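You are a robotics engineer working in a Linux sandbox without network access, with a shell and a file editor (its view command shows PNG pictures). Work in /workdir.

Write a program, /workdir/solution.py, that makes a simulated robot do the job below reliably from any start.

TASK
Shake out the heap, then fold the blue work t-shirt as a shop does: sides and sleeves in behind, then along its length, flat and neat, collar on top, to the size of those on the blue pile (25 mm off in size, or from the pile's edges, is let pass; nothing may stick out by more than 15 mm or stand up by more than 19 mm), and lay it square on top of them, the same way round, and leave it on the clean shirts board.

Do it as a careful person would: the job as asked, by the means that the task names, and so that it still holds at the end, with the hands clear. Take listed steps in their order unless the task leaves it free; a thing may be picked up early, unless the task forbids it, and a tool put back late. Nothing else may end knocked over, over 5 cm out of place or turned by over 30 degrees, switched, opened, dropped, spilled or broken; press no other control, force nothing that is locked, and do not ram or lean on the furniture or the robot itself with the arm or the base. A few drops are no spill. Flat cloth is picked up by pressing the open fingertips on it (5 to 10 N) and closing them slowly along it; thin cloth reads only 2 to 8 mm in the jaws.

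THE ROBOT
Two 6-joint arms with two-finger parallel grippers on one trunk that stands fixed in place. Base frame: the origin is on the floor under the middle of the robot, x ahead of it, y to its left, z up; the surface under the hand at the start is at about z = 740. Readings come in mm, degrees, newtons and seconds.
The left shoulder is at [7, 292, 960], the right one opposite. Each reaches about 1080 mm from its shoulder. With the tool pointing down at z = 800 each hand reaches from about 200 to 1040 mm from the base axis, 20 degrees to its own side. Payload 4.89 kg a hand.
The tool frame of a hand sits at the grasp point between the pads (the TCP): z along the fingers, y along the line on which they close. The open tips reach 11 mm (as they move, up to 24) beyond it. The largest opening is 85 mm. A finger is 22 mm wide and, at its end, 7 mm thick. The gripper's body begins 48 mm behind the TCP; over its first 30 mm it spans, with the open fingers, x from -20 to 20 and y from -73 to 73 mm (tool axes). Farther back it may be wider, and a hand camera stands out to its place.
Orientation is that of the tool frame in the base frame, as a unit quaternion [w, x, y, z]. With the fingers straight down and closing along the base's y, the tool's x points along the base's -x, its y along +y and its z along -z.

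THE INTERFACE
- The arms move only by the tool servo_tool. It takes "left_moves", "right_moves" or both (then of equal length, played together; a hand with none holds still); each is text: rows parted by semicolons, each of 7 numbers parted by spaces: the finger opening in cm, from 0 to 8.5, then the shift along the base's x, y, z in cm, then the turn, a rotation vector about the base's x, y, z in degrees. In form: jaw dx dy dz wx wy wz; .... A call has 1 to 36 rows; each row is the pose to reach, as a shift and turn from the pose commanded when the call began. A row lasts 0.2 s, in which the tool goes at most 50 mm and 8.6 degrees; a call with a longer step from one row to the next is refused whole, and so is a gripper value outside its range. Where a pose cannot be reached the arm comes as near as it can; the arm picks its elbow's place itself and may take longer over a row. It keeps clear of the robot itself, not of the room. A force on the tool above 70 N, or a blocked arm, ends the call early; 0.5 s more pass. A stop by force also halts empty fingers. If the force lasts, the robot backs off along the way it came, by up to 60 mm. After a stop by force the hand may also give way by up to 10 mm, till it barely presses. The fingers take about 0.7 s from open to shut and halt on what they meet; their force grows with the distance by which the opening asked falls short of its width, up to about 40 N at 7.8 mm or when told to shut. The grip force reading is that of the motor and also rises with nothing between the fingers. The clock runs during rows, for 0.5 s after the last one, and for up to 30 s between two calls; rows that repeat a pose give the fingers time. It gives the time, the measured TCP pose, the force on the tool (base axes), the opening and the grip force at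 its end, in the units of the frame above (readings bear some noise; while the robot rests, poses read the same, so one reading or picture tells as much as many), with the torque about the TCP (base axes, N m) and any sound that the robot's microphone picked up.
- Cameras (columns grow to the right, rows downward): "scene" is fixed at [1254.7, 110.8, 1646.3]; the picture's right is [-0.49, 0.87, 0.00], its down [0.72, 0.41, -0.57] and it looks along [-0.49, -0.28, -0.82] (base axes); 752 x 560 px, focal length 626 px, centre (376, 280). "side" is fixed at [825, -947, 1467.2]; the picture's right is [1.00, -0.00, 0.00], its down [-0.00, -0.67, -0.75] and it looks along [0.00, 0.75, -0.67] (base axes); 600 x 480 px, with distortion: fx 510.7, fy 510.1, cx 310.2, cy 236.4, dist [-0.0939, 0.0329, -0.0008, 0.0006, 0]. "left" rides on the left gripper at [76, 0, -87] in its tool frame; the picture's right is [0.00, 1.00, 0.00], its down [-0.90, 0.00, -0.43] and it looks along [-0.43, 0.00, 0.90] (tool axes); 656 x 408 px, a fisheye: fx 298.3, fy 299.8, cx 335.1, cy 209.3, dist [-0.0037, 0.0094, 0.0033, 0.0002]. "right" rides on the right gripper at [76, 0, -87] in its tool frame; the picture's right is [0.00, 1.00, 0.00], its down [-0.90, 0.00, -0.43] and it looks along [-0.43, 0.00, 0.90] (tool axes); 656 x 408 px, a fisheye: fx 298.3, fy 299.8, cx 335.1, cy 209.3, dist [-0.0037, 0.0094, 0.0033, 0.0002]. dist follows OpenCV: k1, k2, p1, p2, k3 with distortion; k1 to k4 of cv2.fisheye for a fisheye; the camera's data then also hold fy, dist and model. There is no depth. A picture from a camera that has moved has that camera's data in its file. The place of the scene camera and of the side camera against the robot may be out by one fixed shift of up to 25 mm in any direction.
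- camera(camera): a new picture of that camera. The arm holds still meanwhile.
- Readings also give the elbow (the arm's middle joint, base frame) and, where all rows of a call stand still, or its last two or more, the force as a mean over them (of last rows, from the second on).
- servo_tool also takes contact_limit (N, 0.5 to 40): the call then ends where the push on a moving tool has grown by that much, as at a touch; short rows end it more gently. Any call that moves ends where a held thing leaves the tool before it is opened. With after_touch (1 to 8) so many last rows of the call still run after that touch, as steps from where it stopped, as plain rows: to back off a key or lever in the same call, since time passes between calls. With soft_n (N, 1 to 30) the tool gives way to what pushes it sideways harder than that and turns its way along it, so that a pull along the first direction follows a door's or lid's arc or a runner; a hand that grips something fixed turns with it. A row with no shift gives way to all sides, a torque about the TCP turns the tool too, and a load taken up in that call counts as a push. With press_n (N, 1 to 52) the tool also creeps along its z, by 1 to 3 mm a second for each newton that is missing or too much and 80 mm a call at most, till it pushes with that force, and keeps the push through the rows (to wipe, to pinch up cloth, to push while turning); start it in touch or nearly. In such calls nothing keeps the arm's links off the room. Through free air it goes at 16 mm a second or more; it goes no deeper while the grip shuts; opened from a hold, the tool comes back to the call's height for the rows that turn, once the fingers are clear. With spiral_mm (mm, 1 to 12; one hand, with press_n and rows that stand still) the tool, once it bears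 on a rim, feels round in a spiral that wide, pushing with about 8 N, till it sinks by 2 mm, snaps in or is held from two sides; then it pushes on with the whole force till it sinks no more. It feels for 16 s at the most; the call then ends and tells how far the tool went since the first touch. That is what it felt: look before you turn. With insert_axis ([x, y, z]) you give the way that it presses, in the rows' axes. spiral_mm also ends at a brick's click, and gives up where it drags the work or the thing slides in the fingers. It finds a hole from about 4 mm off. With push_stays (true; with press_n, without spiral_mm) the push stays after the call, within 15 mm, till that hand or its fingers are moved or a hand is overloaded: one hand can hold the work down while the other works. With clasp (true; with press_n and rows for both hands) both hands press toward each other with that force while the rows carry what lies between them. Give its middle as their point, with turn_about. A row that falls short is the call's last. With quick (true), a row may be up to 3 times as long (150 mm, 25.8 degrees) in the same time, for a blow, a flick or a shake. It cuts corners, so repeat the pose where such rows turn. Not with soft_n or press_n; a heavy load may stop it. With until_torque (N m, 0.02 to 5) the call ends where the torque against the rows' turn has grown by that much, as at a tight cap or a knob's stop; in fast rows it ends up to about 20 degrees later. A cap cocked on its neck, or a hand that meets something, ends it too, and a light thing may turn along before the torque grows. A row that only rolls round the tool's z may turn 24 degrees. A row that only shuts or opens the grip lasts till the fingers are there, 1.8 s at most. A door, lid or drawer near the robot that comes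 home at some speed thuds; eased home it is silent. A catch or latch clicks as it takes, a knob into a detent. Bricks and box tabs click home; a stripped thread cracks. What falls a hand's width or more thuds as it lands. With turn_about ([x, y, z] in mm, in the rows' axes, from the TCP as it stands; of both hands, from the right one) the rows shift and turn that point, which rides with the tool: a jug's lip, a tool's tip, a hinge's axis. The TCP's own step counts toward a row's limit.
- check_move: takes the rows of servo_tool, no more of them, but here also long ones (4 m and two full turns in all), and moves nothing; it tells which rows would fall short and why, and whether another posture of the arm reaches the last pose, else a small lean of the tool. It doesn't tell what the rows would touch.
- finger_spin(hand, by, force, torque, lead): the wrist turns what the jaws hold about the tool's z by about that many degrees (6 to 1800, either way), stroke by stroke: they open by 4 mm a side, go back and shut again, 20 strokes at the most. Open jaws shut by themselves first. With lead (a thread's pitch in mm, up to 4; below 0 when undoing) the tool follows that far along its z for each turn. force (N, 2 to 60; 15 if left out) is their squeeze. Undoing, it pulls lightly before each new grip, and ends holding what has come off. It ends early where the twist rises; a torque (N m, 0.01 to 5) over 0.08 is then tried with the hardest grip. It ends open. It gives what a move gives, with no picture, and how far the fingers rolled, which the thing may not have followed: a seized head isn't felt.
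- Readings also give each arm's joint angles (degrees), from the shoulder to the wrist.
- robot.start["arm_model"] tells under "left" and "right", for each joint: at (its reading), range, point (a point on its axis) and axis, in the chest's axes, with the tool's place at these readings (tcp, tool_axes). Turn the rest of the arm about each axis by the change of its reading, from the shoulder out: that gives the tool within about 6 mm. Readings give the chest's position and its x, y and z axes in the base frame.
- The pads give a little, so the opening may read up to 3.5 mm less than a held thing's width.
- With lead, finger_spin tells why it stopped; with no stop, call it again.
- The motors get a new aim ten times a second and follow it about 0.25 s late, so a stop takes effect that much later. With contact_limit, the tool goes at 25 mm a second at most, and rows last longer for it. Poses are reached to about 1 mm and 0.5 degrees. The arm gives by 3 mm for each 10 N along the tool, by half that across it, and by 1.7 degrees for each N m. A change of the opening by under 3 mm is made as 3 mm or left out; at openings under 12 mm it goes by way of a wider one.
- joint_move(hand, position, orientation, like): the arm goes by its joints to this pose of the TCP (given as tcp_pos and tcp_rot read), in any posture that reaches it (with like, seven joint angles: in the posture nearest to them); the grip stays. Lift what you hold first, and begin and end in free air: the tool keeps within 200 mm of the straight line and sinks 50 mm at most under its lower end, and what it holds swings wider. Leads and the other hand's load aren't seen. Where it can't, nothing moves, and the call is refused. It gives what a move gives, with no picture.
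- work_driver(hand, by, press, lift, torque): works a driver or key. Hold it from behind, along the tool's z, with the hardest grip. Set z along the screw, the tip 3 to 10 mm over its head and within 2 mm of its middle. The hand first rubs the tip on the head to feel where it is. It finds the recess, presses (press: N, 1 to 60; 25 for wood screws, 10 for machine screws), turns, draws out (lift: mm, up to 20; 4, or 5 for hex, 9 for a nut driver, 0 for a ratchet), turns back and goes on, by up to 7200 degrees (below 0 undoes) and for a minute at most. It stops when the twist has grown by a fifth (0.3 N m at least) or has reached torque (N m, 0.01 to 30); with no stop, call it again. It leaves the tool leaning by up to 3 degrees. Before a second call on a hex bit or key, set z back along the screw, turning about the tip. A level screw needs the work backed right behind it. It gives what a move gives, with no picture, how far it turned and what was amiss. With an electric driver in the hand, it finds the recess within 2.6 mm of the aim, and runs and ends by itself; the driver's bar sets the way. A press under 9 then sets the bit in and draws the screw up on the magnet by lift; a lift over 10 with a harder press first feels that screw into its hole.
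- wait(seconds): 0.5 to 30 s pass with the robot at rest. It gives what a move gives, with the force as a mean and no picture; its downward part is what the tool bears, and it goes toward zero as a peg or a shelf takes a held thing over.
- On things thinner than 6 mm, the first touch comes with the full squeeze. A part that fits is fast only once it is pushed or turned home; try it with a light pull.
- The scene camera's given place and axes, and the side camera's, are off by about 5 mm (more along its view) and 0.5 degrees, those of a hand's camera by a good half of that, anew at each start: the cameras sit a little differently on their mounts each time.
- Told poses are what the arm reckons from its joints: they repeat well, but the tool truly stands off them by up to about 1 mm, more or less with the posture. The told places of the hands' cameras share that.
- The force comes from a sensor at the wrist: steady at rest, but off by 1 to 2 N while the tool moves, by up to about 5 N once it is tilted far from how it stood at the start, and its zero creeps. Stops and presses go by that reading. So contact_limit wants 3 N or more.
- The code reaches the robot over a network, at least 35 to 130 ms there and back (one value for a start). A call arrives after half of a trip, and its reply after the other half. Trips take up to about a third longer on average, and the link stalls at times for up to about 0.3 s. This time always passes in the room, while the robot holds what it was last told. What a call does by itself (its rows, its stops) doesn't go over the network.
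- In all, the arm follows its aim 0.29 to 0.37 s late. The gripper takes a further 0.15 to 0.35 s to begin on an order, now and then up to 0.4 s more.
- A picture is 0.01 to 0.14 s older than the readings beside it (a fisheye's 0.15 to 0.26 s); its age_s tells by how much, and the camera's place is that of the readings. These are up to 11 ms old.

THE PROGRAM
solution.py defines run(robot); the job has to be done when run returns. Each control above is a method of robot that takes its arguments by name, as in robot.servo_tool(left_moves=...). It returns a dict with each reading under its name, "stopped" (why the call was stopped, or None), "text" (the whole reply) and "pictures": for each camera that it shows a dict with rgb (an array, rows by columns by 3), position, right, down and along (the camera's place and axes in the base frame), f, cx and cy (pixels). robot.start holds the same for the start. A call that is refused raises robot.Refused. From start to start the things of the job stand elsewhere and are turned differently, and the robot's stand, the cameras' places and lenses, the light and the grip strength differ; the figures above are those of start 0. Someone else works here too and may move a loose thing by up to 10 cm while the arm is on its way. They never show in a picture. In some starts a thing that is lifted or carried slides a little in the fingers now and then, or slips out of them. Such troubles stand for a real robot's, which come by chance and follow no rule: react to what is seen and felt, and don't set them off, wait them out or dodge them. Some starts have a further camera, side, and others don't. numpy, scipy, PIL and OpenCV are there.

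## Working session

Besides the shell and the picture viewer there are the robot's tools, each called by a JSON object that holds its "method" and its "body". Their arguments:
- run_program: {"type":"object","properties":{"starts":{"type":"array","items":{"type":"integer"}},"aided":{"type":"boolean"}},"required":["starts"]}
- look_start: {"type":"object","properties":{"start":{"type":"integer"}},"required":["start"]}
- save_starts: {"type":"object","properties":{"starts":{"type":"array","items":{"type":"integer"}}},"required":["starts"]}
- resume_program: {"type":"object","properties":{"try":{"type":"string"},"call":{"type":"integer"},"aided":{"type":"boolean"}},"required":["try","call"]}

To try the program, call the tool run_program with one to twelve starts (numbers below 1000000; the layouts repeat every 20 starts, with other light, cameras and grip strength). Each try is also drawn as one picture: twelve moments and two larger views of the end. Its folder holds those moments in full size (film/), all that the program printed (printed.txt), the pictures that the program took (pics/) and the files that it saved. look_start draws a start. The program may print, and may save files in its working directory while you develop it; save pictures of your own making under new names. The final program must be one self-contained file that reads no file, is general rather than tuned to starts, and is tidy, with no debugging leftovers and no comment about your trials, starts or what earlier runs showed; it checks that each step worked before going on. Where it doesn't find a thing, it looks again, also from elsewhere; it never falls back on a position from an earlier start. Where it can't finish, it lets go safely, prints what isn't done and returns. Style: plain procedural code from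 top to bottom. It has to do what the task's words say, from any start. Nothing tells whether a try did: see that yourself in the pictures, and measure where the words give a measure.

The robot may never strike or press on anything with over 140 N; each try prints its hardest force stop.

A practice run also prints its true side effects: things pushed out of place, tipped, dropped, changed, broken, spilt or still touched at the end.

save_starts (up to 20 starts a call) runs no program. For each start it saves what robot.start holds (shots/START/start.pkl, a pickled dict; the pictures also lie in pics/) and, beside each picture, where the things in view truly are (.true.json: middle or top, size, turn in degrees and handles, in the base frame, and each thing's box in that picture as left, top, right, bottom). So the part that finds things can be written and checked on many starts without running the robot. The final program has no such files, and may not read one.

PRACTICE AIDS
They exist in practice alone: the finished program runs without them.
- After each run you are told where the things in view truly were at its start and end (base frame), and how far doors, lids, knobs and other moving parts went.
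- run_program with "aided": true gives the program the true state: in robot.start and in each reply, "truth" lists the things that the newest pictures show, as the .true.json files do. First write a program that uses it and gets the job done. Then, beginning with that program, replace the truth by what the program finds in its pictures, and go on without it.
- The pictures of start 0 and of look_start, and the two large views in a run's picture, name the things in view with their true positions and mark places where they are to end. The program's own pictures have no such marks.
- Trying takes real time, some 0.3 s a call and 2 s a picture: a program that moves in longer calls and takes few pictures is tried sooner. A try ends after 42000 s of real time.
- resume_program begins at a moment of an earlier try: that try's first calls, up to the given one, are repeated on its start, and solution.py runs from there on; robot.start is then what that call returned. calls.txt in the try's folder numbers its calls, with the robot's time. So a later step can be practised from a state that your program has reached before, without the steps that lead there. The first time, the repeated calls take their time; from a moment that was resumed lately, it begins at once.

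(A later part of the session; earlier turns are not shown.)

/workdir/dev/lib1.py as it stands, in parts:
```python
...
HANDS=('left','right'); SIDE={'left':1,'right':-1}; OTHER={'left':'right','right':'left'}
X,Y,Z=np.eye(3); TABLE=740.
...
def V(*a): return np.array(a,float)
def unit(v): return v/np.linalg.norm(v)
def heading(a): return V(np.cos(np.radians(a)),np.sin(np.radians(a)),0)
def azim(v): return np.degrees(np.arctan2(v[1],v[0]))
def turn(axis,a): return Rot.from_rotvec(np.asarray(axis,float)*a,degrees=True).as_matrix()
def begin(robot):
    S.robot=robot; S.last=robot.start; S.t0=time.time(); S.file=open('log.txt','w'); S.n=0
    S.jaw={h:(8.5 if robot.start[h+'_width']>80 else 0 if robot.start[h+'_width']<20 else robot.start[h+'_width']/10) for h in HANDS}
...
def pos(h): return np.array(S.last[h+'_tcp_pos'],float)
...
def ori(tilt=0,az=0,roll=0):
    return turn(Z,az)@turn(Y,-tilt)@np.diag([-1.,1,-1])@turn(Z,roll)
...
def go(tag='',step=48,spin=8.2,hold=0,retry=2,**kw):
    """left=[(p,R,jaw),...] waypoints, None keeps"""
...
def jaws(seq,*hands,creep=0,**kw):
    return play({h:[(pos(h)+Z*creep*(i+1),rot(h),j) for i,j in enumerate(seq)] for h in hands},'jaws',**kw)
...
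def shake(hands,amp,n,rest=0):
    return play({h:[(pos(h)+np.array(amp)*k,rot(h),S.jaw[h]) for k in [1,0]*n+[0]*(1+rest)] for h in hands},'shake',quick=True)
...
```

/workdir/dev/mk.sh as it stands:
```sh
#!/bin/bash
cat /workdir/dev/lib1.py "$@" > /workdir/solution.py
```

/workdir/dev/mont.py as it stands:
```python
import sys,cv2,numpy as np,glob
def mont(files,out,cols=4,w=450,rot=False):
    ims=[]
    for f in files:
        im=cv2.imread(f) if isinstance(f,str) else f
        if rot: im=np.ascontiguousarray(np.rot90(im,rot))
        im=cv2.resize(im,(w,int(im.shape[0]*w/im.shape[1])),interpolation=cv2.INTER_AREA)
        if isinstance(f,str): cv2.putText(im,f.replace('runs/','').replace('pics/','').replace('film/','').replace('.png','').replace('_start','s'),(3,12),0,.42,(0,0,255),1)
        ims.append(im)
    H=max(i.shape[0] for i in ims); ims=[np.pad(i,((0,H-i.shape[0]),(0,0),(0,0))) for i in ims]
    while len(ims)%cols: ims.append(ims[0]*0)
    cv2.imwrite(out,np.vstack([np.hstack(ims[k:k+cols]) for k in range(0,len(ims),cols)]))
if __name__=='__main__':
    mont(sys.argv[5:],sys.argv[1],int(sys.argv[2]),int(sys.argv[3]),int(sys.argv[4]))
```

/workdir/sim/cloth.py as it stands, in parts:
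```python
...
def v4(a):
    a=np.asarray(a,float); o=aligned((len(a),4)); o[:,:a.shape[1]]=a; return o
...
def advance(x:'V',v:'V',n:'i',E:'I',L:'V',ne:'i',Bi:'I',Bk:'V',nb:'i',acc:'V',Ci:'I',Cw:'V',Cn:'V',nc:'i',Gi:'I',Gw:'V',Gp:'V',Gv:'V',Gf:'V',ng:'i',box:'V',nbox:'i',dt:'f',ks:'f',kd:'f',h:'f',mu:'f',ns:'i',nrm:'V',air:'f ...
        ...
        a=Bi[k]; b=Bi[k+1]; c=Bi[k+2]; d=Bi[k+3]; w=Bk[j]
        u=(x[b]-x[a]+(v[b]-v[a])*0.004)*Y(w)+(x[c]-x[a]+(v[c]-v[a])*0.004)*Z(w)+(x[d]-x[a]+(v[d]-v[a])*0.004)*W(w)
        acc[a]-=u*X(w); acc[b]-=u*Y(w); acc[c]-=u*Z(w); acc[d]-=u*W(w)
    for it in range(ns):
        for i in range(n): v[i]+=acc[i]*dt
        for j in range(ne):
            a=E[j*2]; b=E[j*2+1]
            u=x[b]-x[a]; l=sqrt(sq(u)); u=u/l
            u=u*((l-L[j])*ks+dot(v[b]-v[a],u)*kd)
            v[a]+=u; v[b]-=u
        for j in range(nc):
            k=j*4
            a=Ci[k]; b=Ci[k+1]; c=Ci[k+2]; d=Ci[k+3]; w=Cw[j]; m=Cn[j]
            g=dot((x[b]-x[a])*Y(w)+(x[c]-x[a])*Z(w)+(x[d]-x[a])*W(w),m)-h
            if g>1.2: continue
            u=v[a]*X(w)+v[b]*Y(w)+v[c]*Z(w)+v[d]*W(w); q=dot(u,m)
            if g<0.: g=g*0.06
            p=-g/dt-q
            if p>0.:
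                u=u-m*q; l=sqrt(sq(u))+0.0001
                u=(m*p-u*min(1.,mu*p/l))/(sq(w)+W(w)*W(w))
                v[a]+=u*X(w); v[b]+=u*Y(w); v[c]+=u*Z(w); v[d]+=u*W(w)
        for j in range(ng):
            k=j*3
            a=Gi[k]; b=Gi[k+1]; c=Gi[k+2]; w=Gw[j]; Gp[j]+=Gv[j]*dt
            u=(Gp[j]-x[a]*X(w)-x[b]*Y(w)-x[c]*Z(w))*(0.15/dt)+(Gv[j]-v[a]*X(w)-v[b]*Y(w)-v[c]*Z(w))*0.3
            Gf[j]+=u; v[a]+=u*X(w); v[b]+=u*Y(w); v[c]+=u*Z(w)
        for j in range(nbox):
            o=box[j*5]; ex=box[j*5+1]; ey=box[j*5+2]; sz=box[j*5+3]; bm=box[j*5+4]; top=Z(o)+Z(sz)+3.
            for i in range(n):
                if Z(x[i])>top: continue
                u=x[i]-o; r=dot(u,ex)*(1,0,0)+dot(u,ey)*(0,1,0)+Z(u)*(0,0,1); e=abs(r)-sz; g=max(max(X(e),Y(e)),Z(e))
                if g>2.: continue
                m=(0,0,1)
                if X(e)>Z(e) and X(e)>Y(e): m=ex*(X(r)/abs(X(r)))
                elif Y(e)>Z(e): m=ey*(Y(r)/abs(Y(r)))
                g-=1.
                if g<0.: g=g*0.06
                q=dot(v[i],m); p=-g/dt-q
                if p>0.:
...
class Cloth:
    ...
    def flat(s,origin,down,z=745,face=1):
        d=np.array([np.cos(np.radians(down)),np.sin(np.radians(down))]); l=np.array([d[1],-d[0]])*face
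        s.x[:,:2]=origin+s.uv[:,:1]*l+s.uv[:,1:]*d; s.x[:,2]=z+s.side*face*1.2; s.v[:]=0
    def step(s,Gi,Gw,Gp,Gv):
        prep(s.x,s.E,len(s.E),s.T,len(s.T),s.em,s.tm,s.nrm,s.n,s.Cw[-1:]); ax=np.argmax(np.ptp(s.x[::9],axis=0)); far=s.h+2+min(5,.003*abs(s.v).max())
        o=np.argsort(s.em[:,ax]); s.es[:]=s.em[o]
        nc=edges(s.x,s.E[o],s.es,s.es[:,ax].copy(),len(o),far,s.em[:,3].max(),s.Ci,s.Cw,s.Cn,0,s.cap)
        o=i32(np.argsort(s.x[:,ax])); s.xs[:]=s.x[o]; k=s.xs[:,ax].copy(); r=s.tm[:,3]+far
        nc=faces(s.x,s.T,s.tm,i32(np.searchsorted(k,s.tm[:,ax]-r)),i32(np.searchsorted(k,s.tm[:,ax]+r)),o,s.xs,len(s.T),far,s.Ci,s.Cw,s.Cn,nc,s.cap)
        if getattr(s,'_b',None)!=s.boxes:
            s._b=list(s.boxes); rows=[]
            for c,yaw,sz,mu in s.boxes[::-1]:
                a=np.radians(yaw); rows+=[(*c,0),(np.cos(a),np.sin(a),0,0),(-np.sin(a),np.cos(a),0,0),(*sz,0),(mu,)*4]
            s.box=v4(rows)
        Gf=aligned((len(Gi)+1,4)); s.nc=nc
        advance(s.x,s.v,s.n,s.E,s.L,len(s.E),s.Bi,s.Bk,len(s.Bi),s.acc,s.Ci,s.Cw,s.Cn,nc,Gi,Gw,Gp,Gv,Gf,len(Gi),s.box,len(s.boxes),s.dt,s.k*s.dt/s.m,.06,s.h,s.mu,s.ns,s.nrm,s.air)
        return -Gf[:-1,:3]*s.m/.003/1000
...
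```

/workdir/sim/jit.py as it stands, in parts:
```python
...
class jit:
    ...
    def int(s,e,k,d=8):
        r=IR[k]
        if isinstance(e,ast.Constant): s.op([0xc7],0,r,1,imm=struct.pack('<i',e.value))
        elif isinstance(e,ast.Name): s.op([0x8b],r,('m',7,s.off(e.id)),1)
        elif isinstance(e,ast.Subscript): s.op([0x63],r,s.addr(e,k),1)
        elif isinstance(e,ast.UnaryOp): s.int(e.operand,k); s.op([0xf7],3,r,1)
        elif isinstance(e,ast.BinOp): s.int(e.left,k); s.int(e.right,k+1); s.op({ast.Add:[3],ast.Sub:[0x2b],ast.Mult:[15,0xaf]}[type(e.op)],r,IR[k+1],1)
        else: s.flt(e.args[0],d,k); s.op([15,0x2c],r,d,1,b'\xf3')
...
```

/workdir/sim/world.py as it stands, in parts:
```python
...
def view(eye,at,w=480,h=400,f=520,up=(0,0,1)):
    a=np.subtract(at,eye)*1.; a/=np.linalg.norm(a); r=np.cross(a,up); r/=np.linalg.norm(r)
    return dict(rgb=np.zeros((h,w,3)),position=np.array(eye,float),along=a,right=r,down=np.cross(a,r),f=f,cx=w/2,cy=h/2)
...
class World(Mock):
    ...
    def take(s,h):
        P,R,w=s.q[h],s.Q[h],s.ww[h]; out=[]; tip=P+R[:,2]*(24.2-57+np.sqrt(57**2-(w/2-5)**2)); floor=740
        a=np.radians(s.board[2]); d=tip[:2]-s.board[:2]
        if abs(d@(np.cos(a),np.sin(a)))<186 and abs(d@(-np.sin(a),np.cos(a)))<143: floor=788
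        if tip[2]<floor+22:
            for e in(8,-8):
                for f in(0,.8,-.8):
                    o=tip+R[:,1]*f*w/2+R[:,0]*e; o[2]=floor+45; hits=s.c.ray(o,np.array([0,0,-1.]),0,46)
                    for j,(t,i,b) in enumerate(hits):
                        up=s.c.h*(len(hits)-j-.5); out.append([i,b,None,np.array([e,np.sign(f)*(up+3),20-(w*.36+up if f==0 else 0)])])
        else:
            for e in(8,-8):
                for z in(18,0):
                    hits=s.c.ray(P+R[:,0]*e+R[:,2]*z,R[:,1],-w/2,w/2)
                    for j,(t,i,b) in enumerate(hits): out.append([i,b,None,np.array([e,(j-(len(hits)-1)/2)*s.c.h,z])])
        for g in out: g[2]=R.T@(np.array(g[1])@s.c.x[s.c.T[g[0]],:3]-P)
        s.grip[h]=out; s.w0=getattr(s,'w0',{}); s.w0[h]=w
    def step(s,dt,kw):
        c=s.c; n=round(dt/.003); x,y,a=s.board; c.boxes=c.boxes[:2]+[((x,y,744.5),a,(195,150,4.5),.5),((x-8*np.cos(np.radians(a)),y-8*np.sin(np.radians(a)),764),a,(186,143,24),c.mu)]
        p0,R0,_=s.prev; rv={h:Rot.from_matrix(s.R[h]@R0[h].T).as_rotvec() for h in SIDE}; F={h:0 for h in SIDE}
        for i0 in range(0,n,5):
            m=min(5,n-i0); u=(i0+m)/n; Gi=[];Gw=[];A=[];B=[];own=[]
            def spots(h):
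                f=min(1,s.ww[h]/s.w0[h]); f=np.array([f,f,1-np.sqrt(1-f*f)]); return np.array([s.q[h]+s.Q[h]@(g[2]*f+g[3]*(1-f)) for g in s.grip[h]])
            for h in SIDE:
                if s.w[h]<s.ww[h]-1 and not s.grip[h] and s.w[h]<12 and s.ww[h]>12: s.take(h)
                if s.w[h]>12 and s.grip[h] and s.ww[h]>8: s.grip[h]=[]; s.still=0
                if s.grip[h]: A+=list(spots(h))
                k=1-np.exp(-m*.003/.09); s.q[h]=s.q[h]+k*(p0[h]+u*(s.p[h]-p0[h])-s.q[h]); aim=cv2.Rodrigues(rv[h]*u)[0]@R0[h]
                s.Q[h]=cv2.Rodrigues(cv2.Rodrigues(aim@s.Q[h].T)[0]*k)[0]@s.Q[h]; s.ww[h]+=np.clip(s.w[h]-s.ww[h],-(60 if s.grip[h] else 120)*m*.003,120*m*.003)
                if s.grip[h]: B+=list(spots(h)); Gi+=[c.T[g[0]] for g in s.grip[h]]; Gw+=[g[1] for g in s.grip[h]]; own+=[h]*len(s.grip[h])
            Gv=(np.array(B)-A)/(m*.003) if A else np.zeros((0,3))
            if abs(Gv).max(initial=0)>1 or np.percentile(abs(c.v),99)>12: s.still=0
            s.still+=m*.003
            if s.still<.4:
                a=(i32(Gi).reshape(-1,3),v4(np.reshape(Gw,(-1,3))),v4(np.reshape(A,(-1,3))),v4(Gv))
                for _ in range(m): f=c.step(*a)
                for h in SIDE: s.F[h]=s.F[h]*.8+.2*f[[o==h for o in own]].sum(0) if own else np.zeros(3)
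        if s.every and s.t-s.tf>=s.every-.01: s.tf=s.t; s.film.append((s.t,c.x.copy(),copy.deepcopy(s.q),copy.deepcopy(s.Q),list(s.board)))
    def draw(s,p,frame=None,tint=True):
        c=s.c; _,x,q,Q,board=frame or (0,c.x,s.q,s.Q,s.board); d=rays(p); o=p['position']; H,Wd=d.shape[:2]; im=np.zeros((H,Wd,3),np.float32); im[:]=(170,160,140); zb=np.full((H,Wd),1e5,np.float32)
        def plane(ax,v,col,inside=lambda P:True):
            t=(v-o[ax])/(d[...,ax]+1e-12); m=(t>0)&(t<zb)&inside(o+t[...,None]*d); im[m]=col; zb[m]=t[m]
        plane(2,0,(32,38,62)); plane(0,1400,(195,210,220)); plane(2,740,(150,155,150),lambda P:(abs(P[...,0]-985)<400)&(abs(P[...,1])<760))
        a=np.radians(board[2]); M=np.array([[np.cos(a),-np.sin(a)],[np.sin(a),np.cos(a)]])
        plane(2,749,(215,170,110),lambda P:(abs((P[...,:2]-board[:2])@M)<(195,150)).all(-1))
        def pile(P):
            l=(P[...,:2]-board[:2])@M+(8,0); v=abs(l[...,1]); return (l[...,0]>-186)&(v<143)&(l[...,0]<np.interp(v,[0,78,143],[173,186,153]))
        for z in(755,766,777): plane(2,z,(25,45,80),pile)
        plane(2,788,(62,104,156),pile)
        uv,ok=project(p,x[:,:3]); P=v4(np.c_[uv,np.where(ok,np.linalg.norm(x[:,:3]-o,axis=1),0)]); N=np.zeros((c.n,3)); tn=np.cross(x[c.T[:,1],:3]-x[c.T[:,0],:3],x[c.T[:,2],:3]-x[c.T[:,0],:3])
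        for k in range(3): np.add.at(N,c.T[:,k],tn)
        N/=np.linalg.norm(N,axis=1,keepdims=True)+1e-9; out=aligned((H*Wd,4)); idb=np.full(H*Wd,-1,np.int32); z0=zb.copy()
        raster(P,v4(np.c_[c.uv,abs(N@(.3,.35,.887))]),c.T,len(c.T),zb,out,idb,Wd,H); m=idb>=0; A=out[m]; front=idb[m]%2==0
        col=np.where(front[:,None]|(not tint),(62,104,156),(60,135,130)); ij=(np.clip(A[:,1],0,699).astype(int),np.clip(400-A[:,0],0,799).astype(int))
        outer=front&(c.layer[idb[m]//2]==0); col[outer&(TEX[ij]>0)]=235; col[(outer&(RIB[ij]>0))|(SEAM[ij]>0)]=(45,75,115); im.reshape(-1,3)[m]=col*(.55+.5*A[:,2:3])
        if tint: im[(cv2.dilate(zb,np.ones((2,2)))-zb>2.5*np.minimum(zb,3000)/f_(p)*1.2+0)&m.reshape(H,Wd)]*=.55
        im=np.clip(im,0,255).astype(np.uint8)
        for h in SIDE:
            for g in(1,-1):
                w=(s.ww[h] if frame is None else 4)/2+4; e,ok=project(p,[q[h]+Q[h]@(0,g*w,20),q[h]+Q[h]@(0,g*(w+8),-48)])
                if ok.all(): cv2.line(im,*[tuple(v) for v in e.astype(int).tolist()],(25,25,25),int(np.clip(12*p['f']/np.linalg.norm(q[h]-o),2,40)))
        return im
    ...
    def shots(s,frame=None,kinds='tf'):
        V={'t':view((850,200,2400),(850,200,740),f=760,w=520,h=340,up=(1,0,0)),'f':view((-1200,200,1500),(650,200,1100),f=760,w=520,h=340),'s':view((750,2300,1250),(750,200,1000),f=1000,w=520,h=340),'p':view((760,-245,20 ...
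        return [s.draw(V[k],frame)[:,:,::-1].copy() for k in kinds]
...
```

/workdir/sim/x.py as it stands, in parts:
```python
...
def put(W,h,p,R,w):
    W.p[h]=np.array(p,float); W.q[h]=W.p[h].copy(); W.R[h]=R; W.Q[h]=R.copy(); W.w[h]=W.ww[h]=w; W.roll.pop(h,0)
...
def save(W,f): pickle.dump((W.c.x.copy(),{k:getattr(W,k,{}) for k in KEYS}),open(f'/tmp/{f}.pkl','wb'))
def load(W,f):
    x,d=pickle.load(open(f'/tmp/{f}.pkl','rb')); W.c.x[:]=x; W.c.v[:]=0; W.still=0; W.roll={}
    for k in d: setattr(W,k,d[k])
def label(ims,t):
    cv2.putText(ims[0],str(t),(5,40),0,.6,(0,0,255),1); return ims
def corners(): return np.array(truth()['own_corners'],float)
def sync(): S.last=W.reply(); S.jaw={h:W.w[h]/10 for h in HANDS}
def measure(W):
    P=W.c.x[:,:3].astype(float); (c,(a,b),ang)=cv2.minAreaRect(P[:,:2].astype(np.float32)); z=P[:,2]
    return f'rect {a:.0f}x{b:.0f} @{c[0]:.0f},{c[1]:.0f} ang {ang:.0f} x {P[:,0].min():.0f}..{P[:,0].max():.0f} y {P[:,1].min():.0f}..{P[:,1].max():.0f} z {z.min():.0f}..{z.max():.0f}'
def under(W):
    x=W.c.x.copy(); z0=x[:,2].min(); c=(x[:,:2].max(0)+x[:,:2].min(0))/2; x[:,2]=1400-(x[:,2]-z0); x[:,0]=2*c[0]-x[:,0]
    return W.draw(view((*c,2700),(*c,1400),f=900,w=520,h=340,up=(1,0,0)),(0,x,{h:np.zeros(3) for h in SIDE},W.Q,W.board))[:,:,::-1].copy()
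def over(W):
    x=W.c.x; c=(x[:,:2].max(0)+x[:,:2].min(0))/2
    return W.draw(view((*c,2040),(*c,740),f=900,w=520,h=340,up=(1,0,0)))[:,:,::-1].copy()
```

View /workdir/v/m.png

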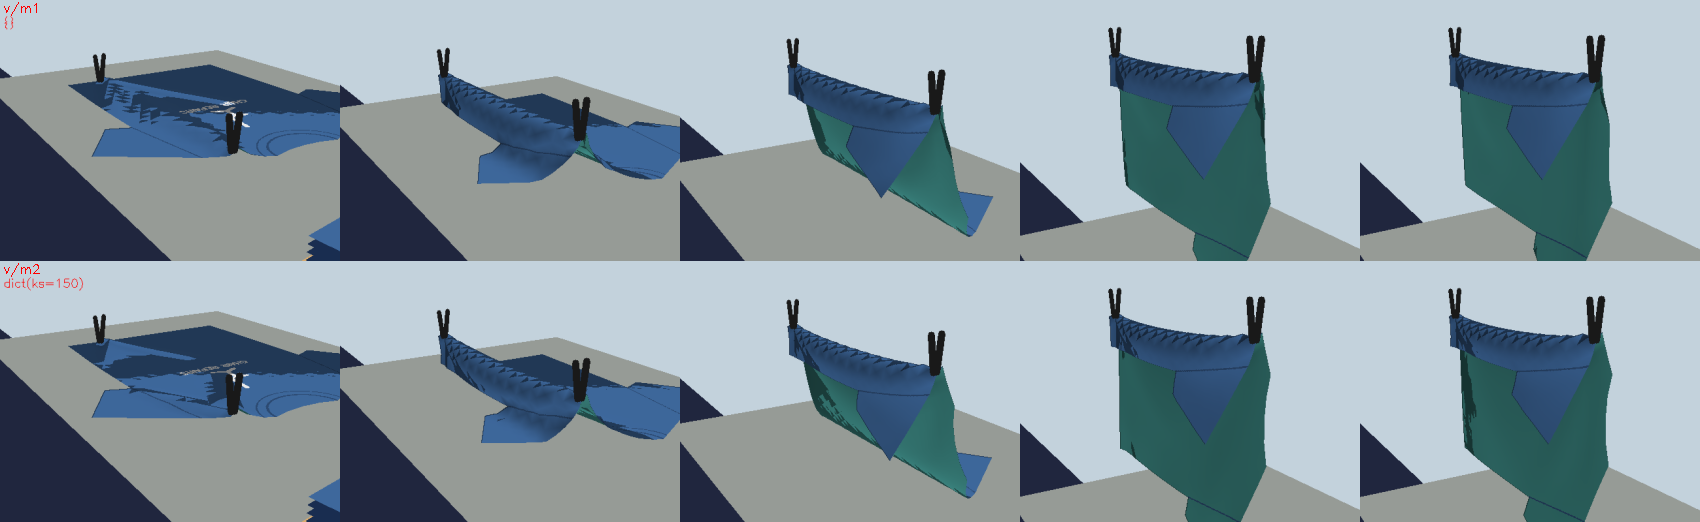

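```bash
cd /workdir; python3 - <<'E'
s=open('sim/world.py').read()
a=s.index("        if tint: im[(cv2.dilate"); b=s.index("        im=np.clip(im,0,255)")
s=s[:a]+"        if tint: u=out[:,:2].reshape(H,Wd,2); im[((cv2.dilate(u,np.ones((2,2)))-cv2.erode(u,np.ones((2,2)))).max(2)>22)&m.reshape(H,Wd)]*=.5\n"+s[b:]
open('sim/world.py','w').write(s)
E
sed -i 's/ks=500\./ks=300./' sim/cloth.py
rm -f v/m*.png; (python3 /tmp/t3.py 1 2>&1 | grep -v WARN| cut -c1-250 &  python3 /tmp/t3.py 2 2>&1 | grep -v WARN | cut -c1-250; wait); python3 dev/mont.py v/m.png 1 1900 0 v/m1.png v/m2.png
```

```text
[[712.0, 591.0, 903.0], [681.0, 588.0, 1184.0], [681.0, 100.0, 1067.0], [751.0, 104.0, 791.0]] {'left': array([ 0.02633345, -1.53874811, -0.76986573]), 'right': array([ 0.02371502,  1.5356326 , -0.90416749])}
rect 302x613 @749,267 ang 2 x 606..908 y -42..573 z 741..827
rect 350x351 @1052,-309 ang 67 x 842..1227 y -468..-103 z 741..917
[[705.0, 589.0, 906.0], [634.0, 537.0, 1280.0], [672.0, 103.0, 1068.0], [769.0, 109.0, 796.0]] {'left': array([ 0.01940449, -1.59335395, -0.76932933]), 'right': array([ 0.04246693,  1.59513035, -0.88412534])}
rect 647x359 @727,271 ang 87 x 554..922 y -51..587 z 741..812
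rect 433x335 @703,-264 ang 88 x 534..874 y -478..-50 z 741..898
```

View /workdir/v/m.png

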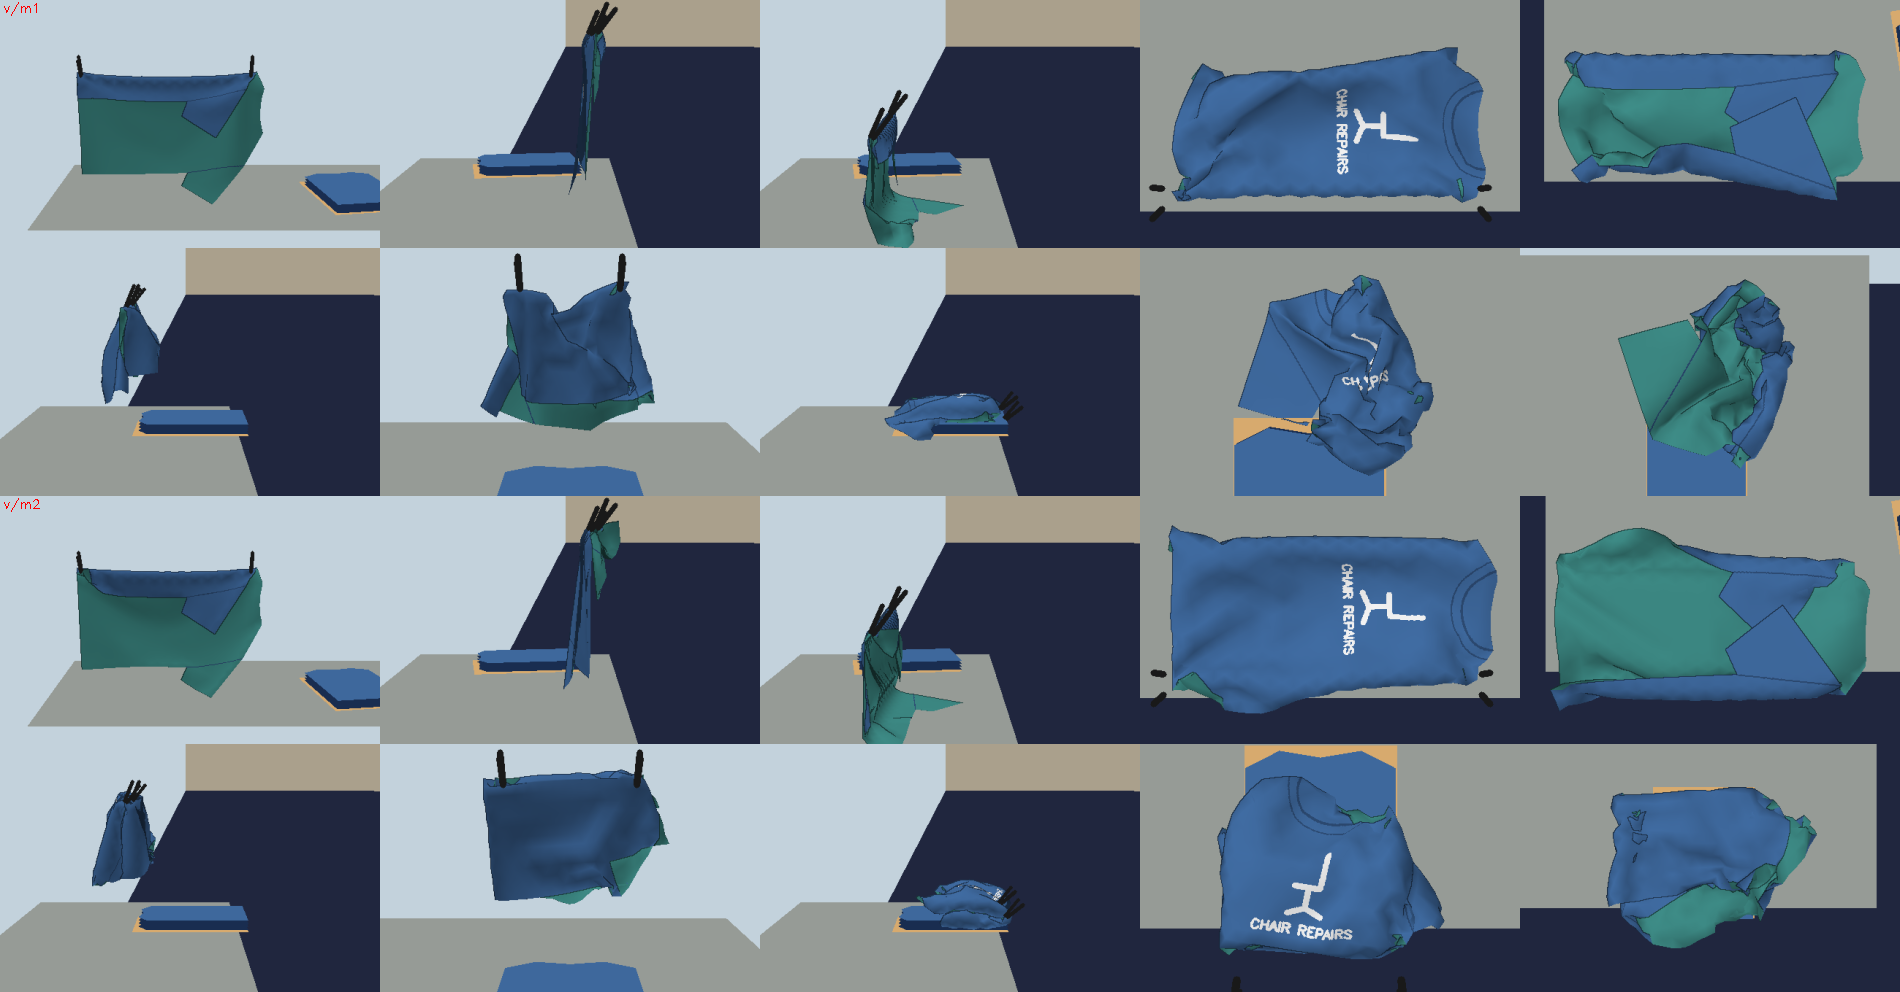

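```bash
cd /workdir; python3 dev/mont.py v/m.png 3 620 0 runs/006_start0/pics/044_right.png runs/006_start0/pics/048_right.png runs/006_start0/pics/064_right.png runs/006_start0/pics/054_right.png runs/006_start0/pics/053_left.png runs/006_start6/pics/063_right.png
```

```text
(no output)
```

View /workdir/v/m.png

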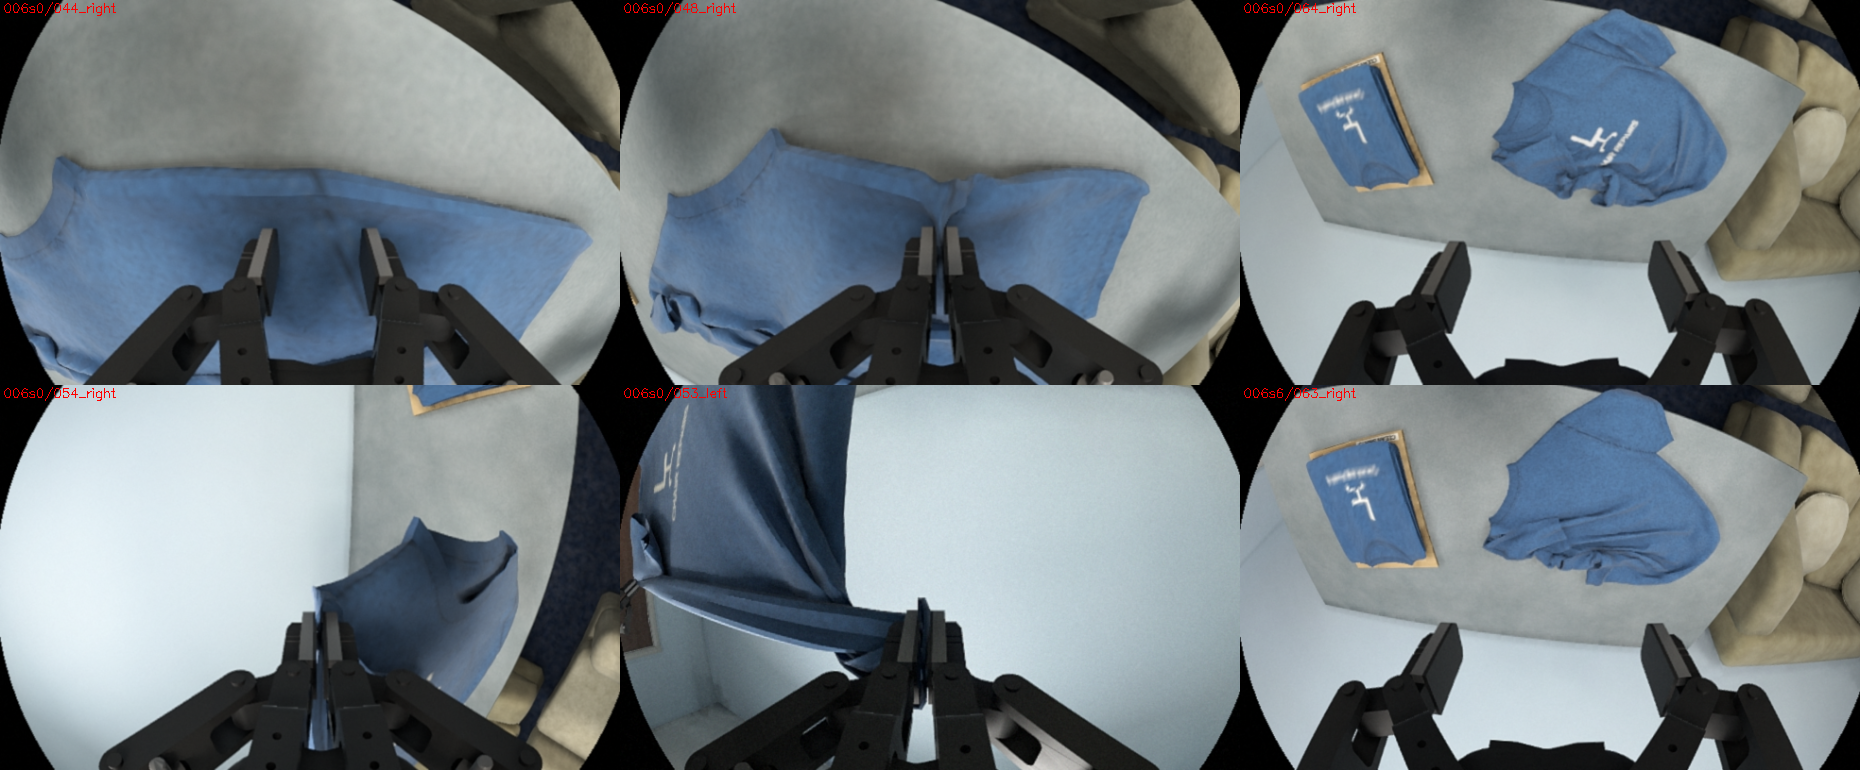

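```bash
cd /workdir; python3 - <<'E'
s=open('sim/cloth.py').read()
s=s.replace("u=u*((l-L[j])*ks+dot(v[b]-v[a],u)*kd)","l-=L[j]; u=u*(max(l,l*0.12)*ks+dot(v[b]-v[a],u)*kd)")
s=s.replace("cell=26,ks=300.,bend=12.","cell=22,ks=170.,bend=2.5")
s=s.replace("Gf[j]+=u; v[a]+=u*X(w)","u=u*min(1.,dt*W(w)/(sqrt(sq(u))+0.001)); Gf[j]+=u; v[a]+=u*X(w)")
open('sim/cloth.py','w').write(s)
s=open('sim/world.py').read()
s=s.replace("out.append([i,b,None,np.array([e,np.sign(f)*(up+3),20-(w*.36+up if f==0 else 0)])])","out.append([i,b,None,np.array([e,np.sign(f)*(up+3),20-(w*.36+up if f==0 else 0)]),5000 if f==0 else 60])")
s=s.replace("np.array([e,(j-(len(hits)-1)/2)*s.c.h,z])])","np.array([e,(j-(len(hits)-1)/2)*s.c.h,z]),5000])")
s=s.replace("Gw+=[g[1] for g in s.grip[h]]","Gw+=[(*g[1],g[4]/c.m) for g in s.grip[h]]").replace("v4(np.reshape(Gw,(-1,3)))","v4(np.reshape(Gw,(-1,4)))")
open('sim/world.py','w').write(s)
E
rm -f v/m*.png; time (python3 /tmp/t3.py 1 2>&1 | grep -v WARN| cut -c1-250 &  python3 /tmp/t3.py 2 2>&1 | grep -v WARN | cut -c1-250; wait); python3 dev/mont.py v/m.png 1 1800 0 v/m1.png v/m2.png
```

```text
[[726.0, 589.0, 898.0], [661.0, 589.0, 1189.0], [657.0, 96.0, 1063.0], [736.0, 105.0, 779.0]] {'left': array([ 0.02338835, -0.77244749, -0.79388871]), 'right': array([ 0.02532554,  0.77174717, -0.87718479])}
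rect 293x643 @752,267 ang 1 x 608..901 y -55..588 z 741..775
rect 344x400 @817,-253 ang 3 x 647..992 y -455..-56 z 741..879
[[725.0, 591.0, 901.0], [670.0, 593.0, 1186.0], [664.0, 96.0, 1061.0], [738.0, 104.0, 780.0]] {'left': array([ 0.02837218, -0.80677351, -0.78966581]), 'right': array([ 0.03321293,  0.81857429, -0.86985856])}
rect 644x295 @763,267 ang 90 x 614..913 y -55..588 z 741..776
rect 365x356 @787,-227 ang 83 x 606..966 y -421..-42 z 741..877
real	3m45.168s
user	4m23.209s
sys	0m0.451s
```

View /workdir/v/m.png

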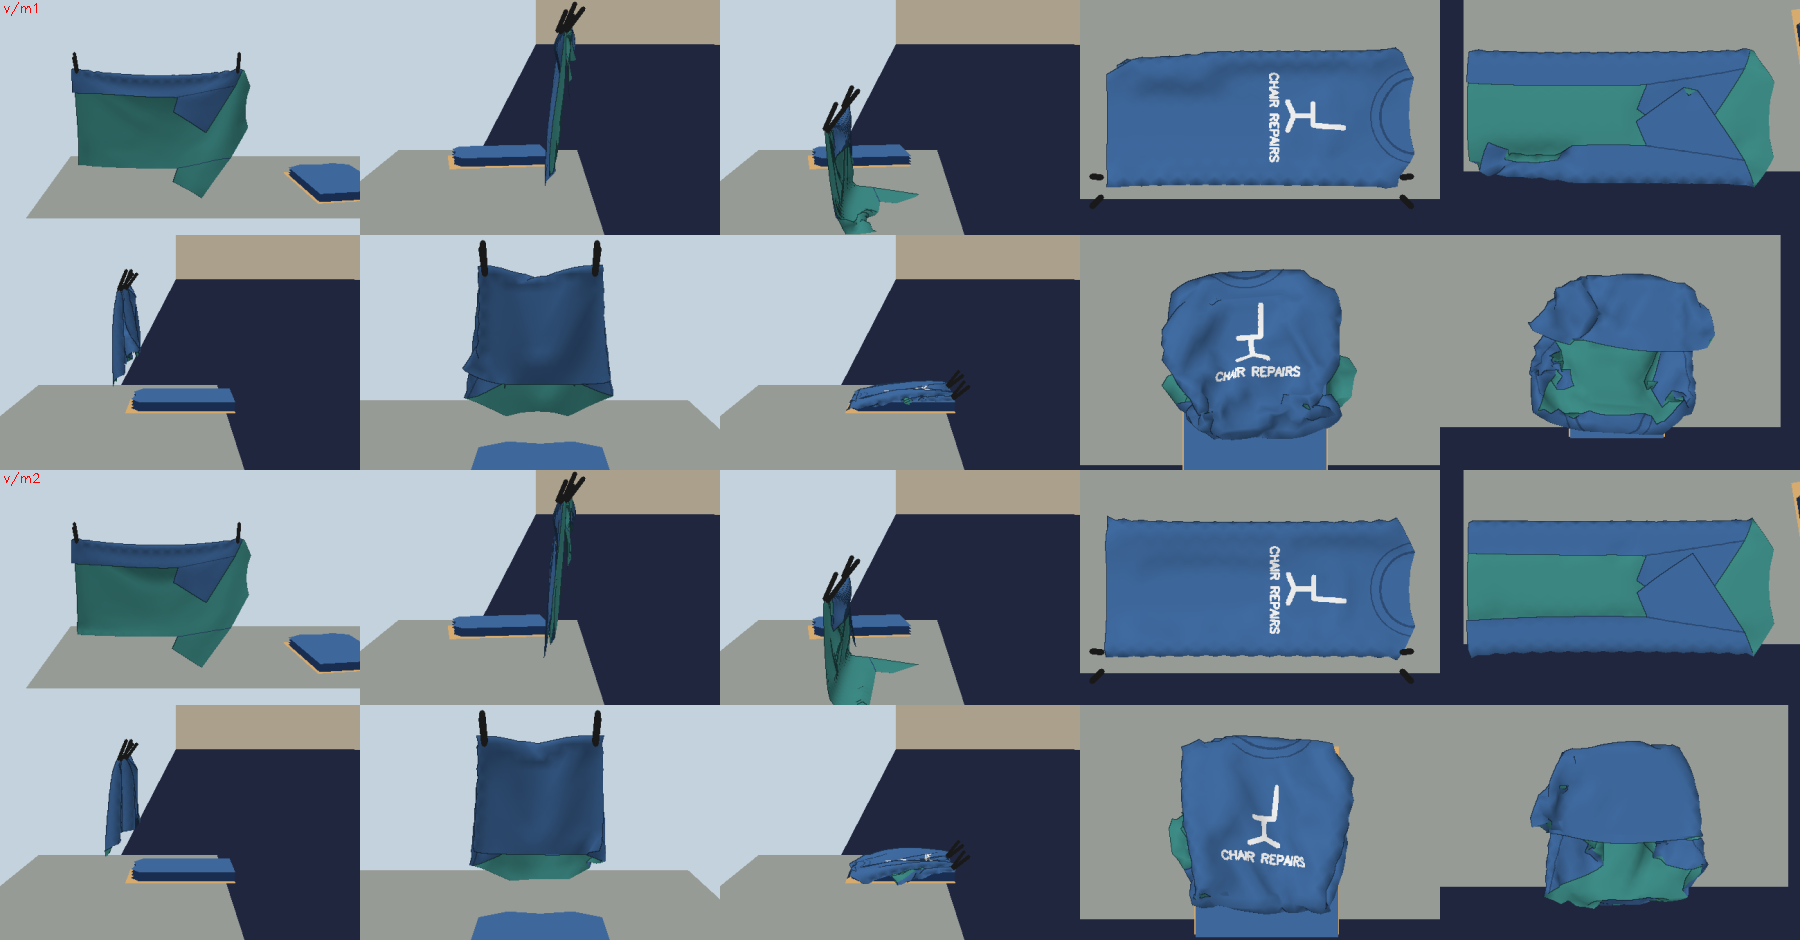

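```bash
cd /workdir; python3 - <<'E'
s=open('sim/cloth.py').read()
a=s.index("                u=x[i]-o; r=dot(u,ex)"); b=s.index("                if g<0.: g=g*0.06\n                q=dot(v[i],m); p=")
s=s[:a]+'''                u=x[i]-o; r=dot(u,ex)*(1,0,0)+dot(u,ey)*(0,1,0)+Z(u)*(0,0,1); e=max(abs(r)-sz+W(sz),0.); l=sqrt(sq(e))+0.0001; g=l-W(sz)-1.
                if g>1.5: continue
                e=e*r/(abs(r)+0.0001)/l; m=ex*X(e)+ey*Y(e)+(0,0,1)*Z(e)
'''+s[b:]
s=s.replace("(*sz,0),(mu,)*4]","(*sz,14),(mu,)*4]")
open('sim/cloth.py','w').write(s)
s=open('sim/world.py').read()
s=s.replace("((x,y,744.5),a,(195,150,4.5),.5)","((x,y,729),a,(198,153,20),.5)").replace(",764),a,(186,143,24),c.mu)",",748),a,(190,147,40),c.mu)")
open('sim/world.py','w').write(s)
E
cat > /tmp/t5.py <<'E'
exec(open('/workdir/sim/x.py').read()); exec(open('/workdir/dev/lib1.py').read())
NL=int(sys.argv[1]); mode=sys.argv[2]; W=World(12,layers=NL); begin(W); ims=[]
load(W,f'strip{NL}'); W.board=[800,-245,0]; P=W.c.x; y0=P[:,1].min(); R0=ori(0,0)
def pair(pts,**k): go(retry=0,**{h:[(V(x,y,740+z)+turn(Z,a)@X*SIDE[h]*D/2,turn(Y,-t)@turn(Z,a)@R0) for x,y,z,a,t in pts] for h in HANDS},**k)
def side(): return W.draw(view((780,-1500,1050),(780,-245,1000),f=900,w=520,h=420))[:,:,::-1].copy()
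def front(): return W.draw(view((-200,-245,1200),(950,-245,1050),f=760,w=520,h=420))[:,:,::-1].copy()
yp=y0+(372 if mode=='fold' else 55); m=abs(P[:,1]-yp)<20; xa,xb=P[m,0].min()+16,P[m,0].max()-16; D=xb-xa; xm=(xa+xb)/2
put(W,'left',(xb,yp,766),R0,36); put(W,'right',(xa,yp,766),R0,36); sync(); jaws([0,0,0],'left','right')
if mode=='fold':
    pair([(xm,yp,300,0,0),(xm,yp-30,480,0,0),(800,0,480,45,0),(900,-245,480,90,0),(965,-245,480,90,0)],hold=8,step=40); ims+=[side(),front()]
    pair([(965,-245,440,90,0),(800,-245,280,90,10)],step=30); ims+=[side()]
    pair([(640,-245,120,90,30),(600,-245,85,90,45)],step=30); ims+=[side()]; jaws([3]*3,'left','right'); pair([(530,-245,160,90,45)])
else:
    pair([(xm,yp+300,330,0,0),(xm,yp+450,720,0,0),(800,100,720,45,0),(880,-245,720,90,0)],hold=8,step=40); ims+=[side(),front()]
    pair([(880,-245,670,90,0),(590,-245,385,90,0)],step=30); ims+=[side()]
    pair([(680,-245,345,90,0),(900,-245,120,90,0),(928,-245,85,90,0)],step=30); ims+=[side()]; jaws([3]*3,'left','right'); pair([(928,-245,260,90,0)])
ims+=[over(W),under(W)]; print(mode,measure(W))
mont(ims,f'/workdir/v/m{mode}.png',6,520)
E
rm -f v/m*.png; time (python3 /tmp/t5.py 2 fold 2>&1 | grep -v WARN| cut -c1-250 &  python3 /tmp/t5.py 2 collar 2>&1 | grep -v WARN | cut -c1-250; wait); python3 dev/mont.py v/m.png 1 1950 0 v/mfold.png v/mcollar.png
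```

```text
fold rect 362x381 @781,-239 ang 86 x 581..966 y -426..-66 z 756..873
collar rect 423x307 @787,-245 ang 90 x 634..941 y -456..-33 z 741..861
real	2m42.666s
user	5m3.783s
sys	0m0.650s
```

View /workdir/v/m.png

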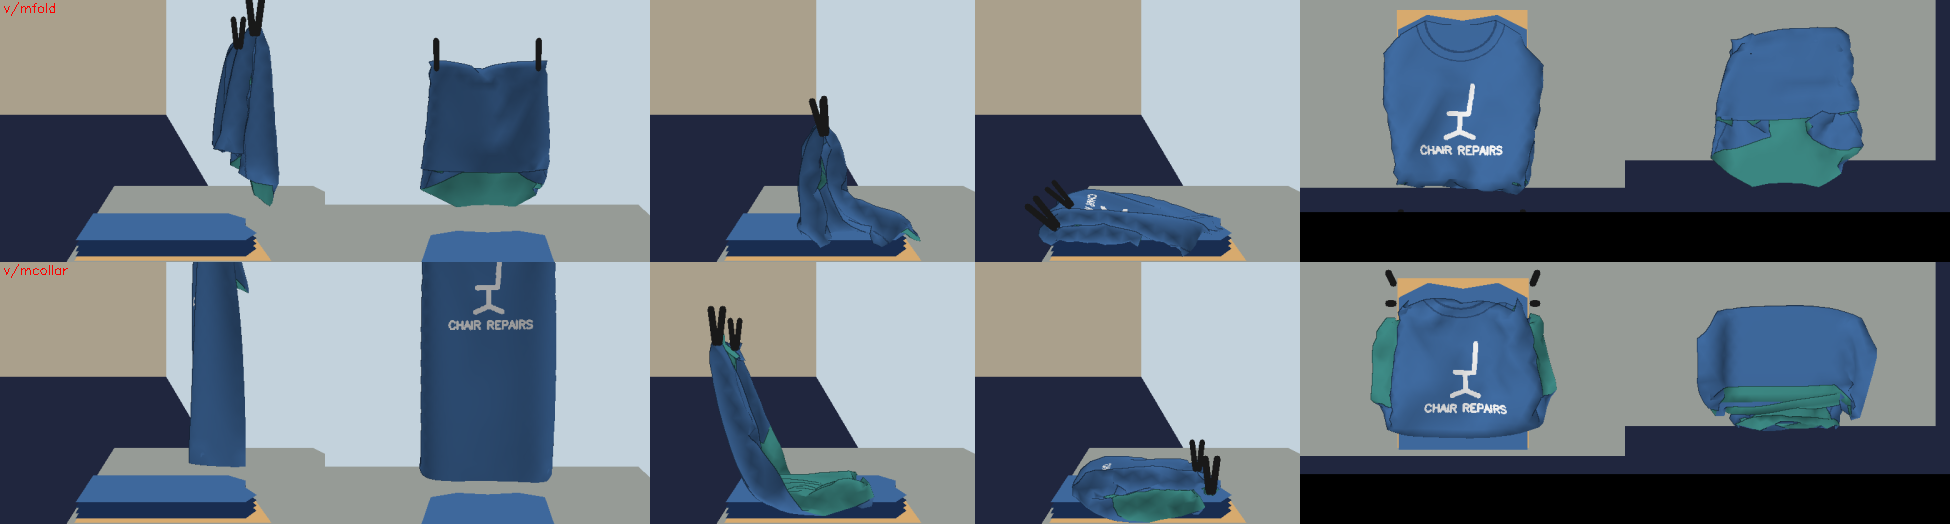

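```bash
cd /workdir; cat > /tmp/t6.py <<'E'
exec(open('/workdir/sim/x.py').read()); exec(open('/workdir/dev/lib1.py').read())
NL=1; seed=int(sys.argv[1]); W=World(12,layers=NL); begin(W); ims=[]
W.c.flat((1000,-100),90,face=1 if seed%2 else -1); p=W.c.at(-350 if seed%2 else 350,178); put(W,'right',(p[0],p[1],764),ori(0,90),30); sync(); jaws([0,0,0],'right')
go(step=70,retry=0,right=[((650,-100,1300),),((580,-150,1600),ori(30,45+40*seed))]); shake(['right'],[0,0,-120],2,rest=10)
P=W.c.x[:,:3]; tip=P[P[:,2].argmin()]; print(tip,W.c.uv[P[:,2].argmin()]); ims+=W.shots(kinds='f')
put(W,'left',tip+Z*22-heading(-45)*8,ori(90,-45),85); sync(); jaws([0]*5,'left'); L=np.linalg.norm(pos('left')-pos('right')); print('L',L,len(W.grip['left']))
RL=ori(0,-90); RR=ori(0,90); D=L-20; yr=-100; yl=yr+D
go(step=60,retry=0,left=[((600,330,1000),ori(45,-70)),((620,yl,1300),RL)],right=[((600,-150,1500),ori(10,90)),((620,yr,1300),RR)]); shake(HANDS,[0,0,-80],2,rest=2); ims+=W.shots(kinds='f')
z0=740+1300-W.c.x[:,2].min()
go(step=45,retry=0,left=[((640,yl,z0),),((1000,yl,z0-350),),((1000,yl-30,850),)],right=[((640,yr,z0),),((1000,yr,z0-350),),((1000,yr+30,850),)]); jaws([8.5]*3,'right'); ims+=W.shots(kinds='t'); save(W,f'd{seed}')
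A=np.mean([np.array(g[1])@W.c.uv[W.c.T[g[0]]] for g in W.grip['left']],0); sg=np.sign(A[0])
for slack in (0,40):
    load(W,f'd{seed}'); p=W.c.at(sg*190,75); inw=unit(W.c.at(sg*190,150)-p); put(W,'right',(p[0],p[1],764),ori(0,azim(inw)),36); sync(); jaws([0,0,0],'right')
    D=np.hypot(A[0]-sg*190,A[1]-75)-slack
    go('side',step=60,retry=0,left=[(V(850,D,1000),),(V(620,D,1350),)],right=[(V(680,60,1100),RR),(V(620,0,1350),)])
    shake(HANDS,[0,0,-80],2,rest=2); ims+=label(W.shots(kinds='f'),slack); print(D,corners().round().tolist(),W.F['left'])
    z0=740+1350-W.c.x[:,2].min()
    go('lay',step=45,retry=0,left=[(V(620,D,z0+10),),(V(1030,D,z0-390),),(V(1030,D,800),)],right=[(V(620,0,z0+10),),(V(1030,0,z0-390),),(V(1030,0,800),)])
    jaws([8.5]*4,'left','right'); ims+=W.shots(kinds='t')
mont([i[20:300,20:440] for i in ims],f'/workdir/v/m{seed}.png',7,420)
E
rm -f v/m*.png; time (for a in 0 2; do python3 /tmp/t6.py $a 2>&1 | grep -v WARN| cut -c1-250 &  python3 /tmp/t6.py $((a+1)) 2>&1 | grep -v WARN | cut -c1-250; wait; done); python3 dev/mont.py v/m.png 1 1950 0 v/m[0-3].png
```

```text
[ 544.95215 -103.74249  837.8125 ] [237.5 650. ]
L 743.121609586899 1
538.0570429707286 [[611.0, 540.0, 1332.0], [596.0, 541.0, 876.0], [606.0, 52.0, 782.0], [600.0, 71.0, 1193.0]] [-0.01115108 -0.51822302 -0.7359088 ]
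498.0570429707286 [[622.0, 504.0, 1333.0], [657.0, 522.0, 878.0], [620.0, 30.0, 781.0], [600.0, 30.0, 1182.0]] [-0.00264513 -0.32661456 -0.72772374]
[ 541.5246  -151.88231  841.891  ] [-237.5  650. ]
L 737.4404663410498 4
561.1877399773225 [[640.0, 566.0, 899.0], [621.0, 583.0, 1341.0], [606.0, 92.0, 1209.0], [618.0, 77.0, 785.0]] [ 0.01514821 -1.02601663 -0.72358666]
521.1877399773225 [[639.0, 431.0, 914.0], [623.0, 542.0, 1342.0], [594.0, 49.0, 1186.0], [614.0, 60.0, 783.0]] [ 0.00825665 -0.4927086  -0.72679147]
[ 535.9591  -197.38113  840.33374] [237.5 650. ]
L 740.5148321767412 3
560.1168946983579 [[618.0, 546.0, 1341.0], [697.0, 529.0, 906.0], [628.0, 84.0, 787.0], [596.0, 97.0, 1214.0]] [ 0.00754899 -1.50124189 -0.74666526]
520.1168946983579 [[609.0, 531.0, 1334.0], [651.0, 433.0, 904.0], [615.0, 54.0, 782.0], [606.0, 61.0, 1188.0]] [ 0.01239874 -0.4885435  -0.75070563]
[575.9988   -94.983116 837.38257 ] [-237.5  650. ]
L 743.1614693810641 2
553.0792847864933 [[672.0, 556.0, 912.0], [612.0, 536.0, 1327.0], [596.0, 70.0, 1197.0], [619.0, 78.0, 787.0]] [-0.00571057 -0.84057851 -0.74409304]
513.0792847864933 [[670.0, 534.0, 904.0], [632.0, 482.0, 1347.0], [596.0, 40.0, 1191.0], [624.0, 47.0, 783.0]] [-0.00839364 -0.43158492 -0.72291056]
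real	2m40.255s
user	5m10.929s
sys	0m1.315s
```

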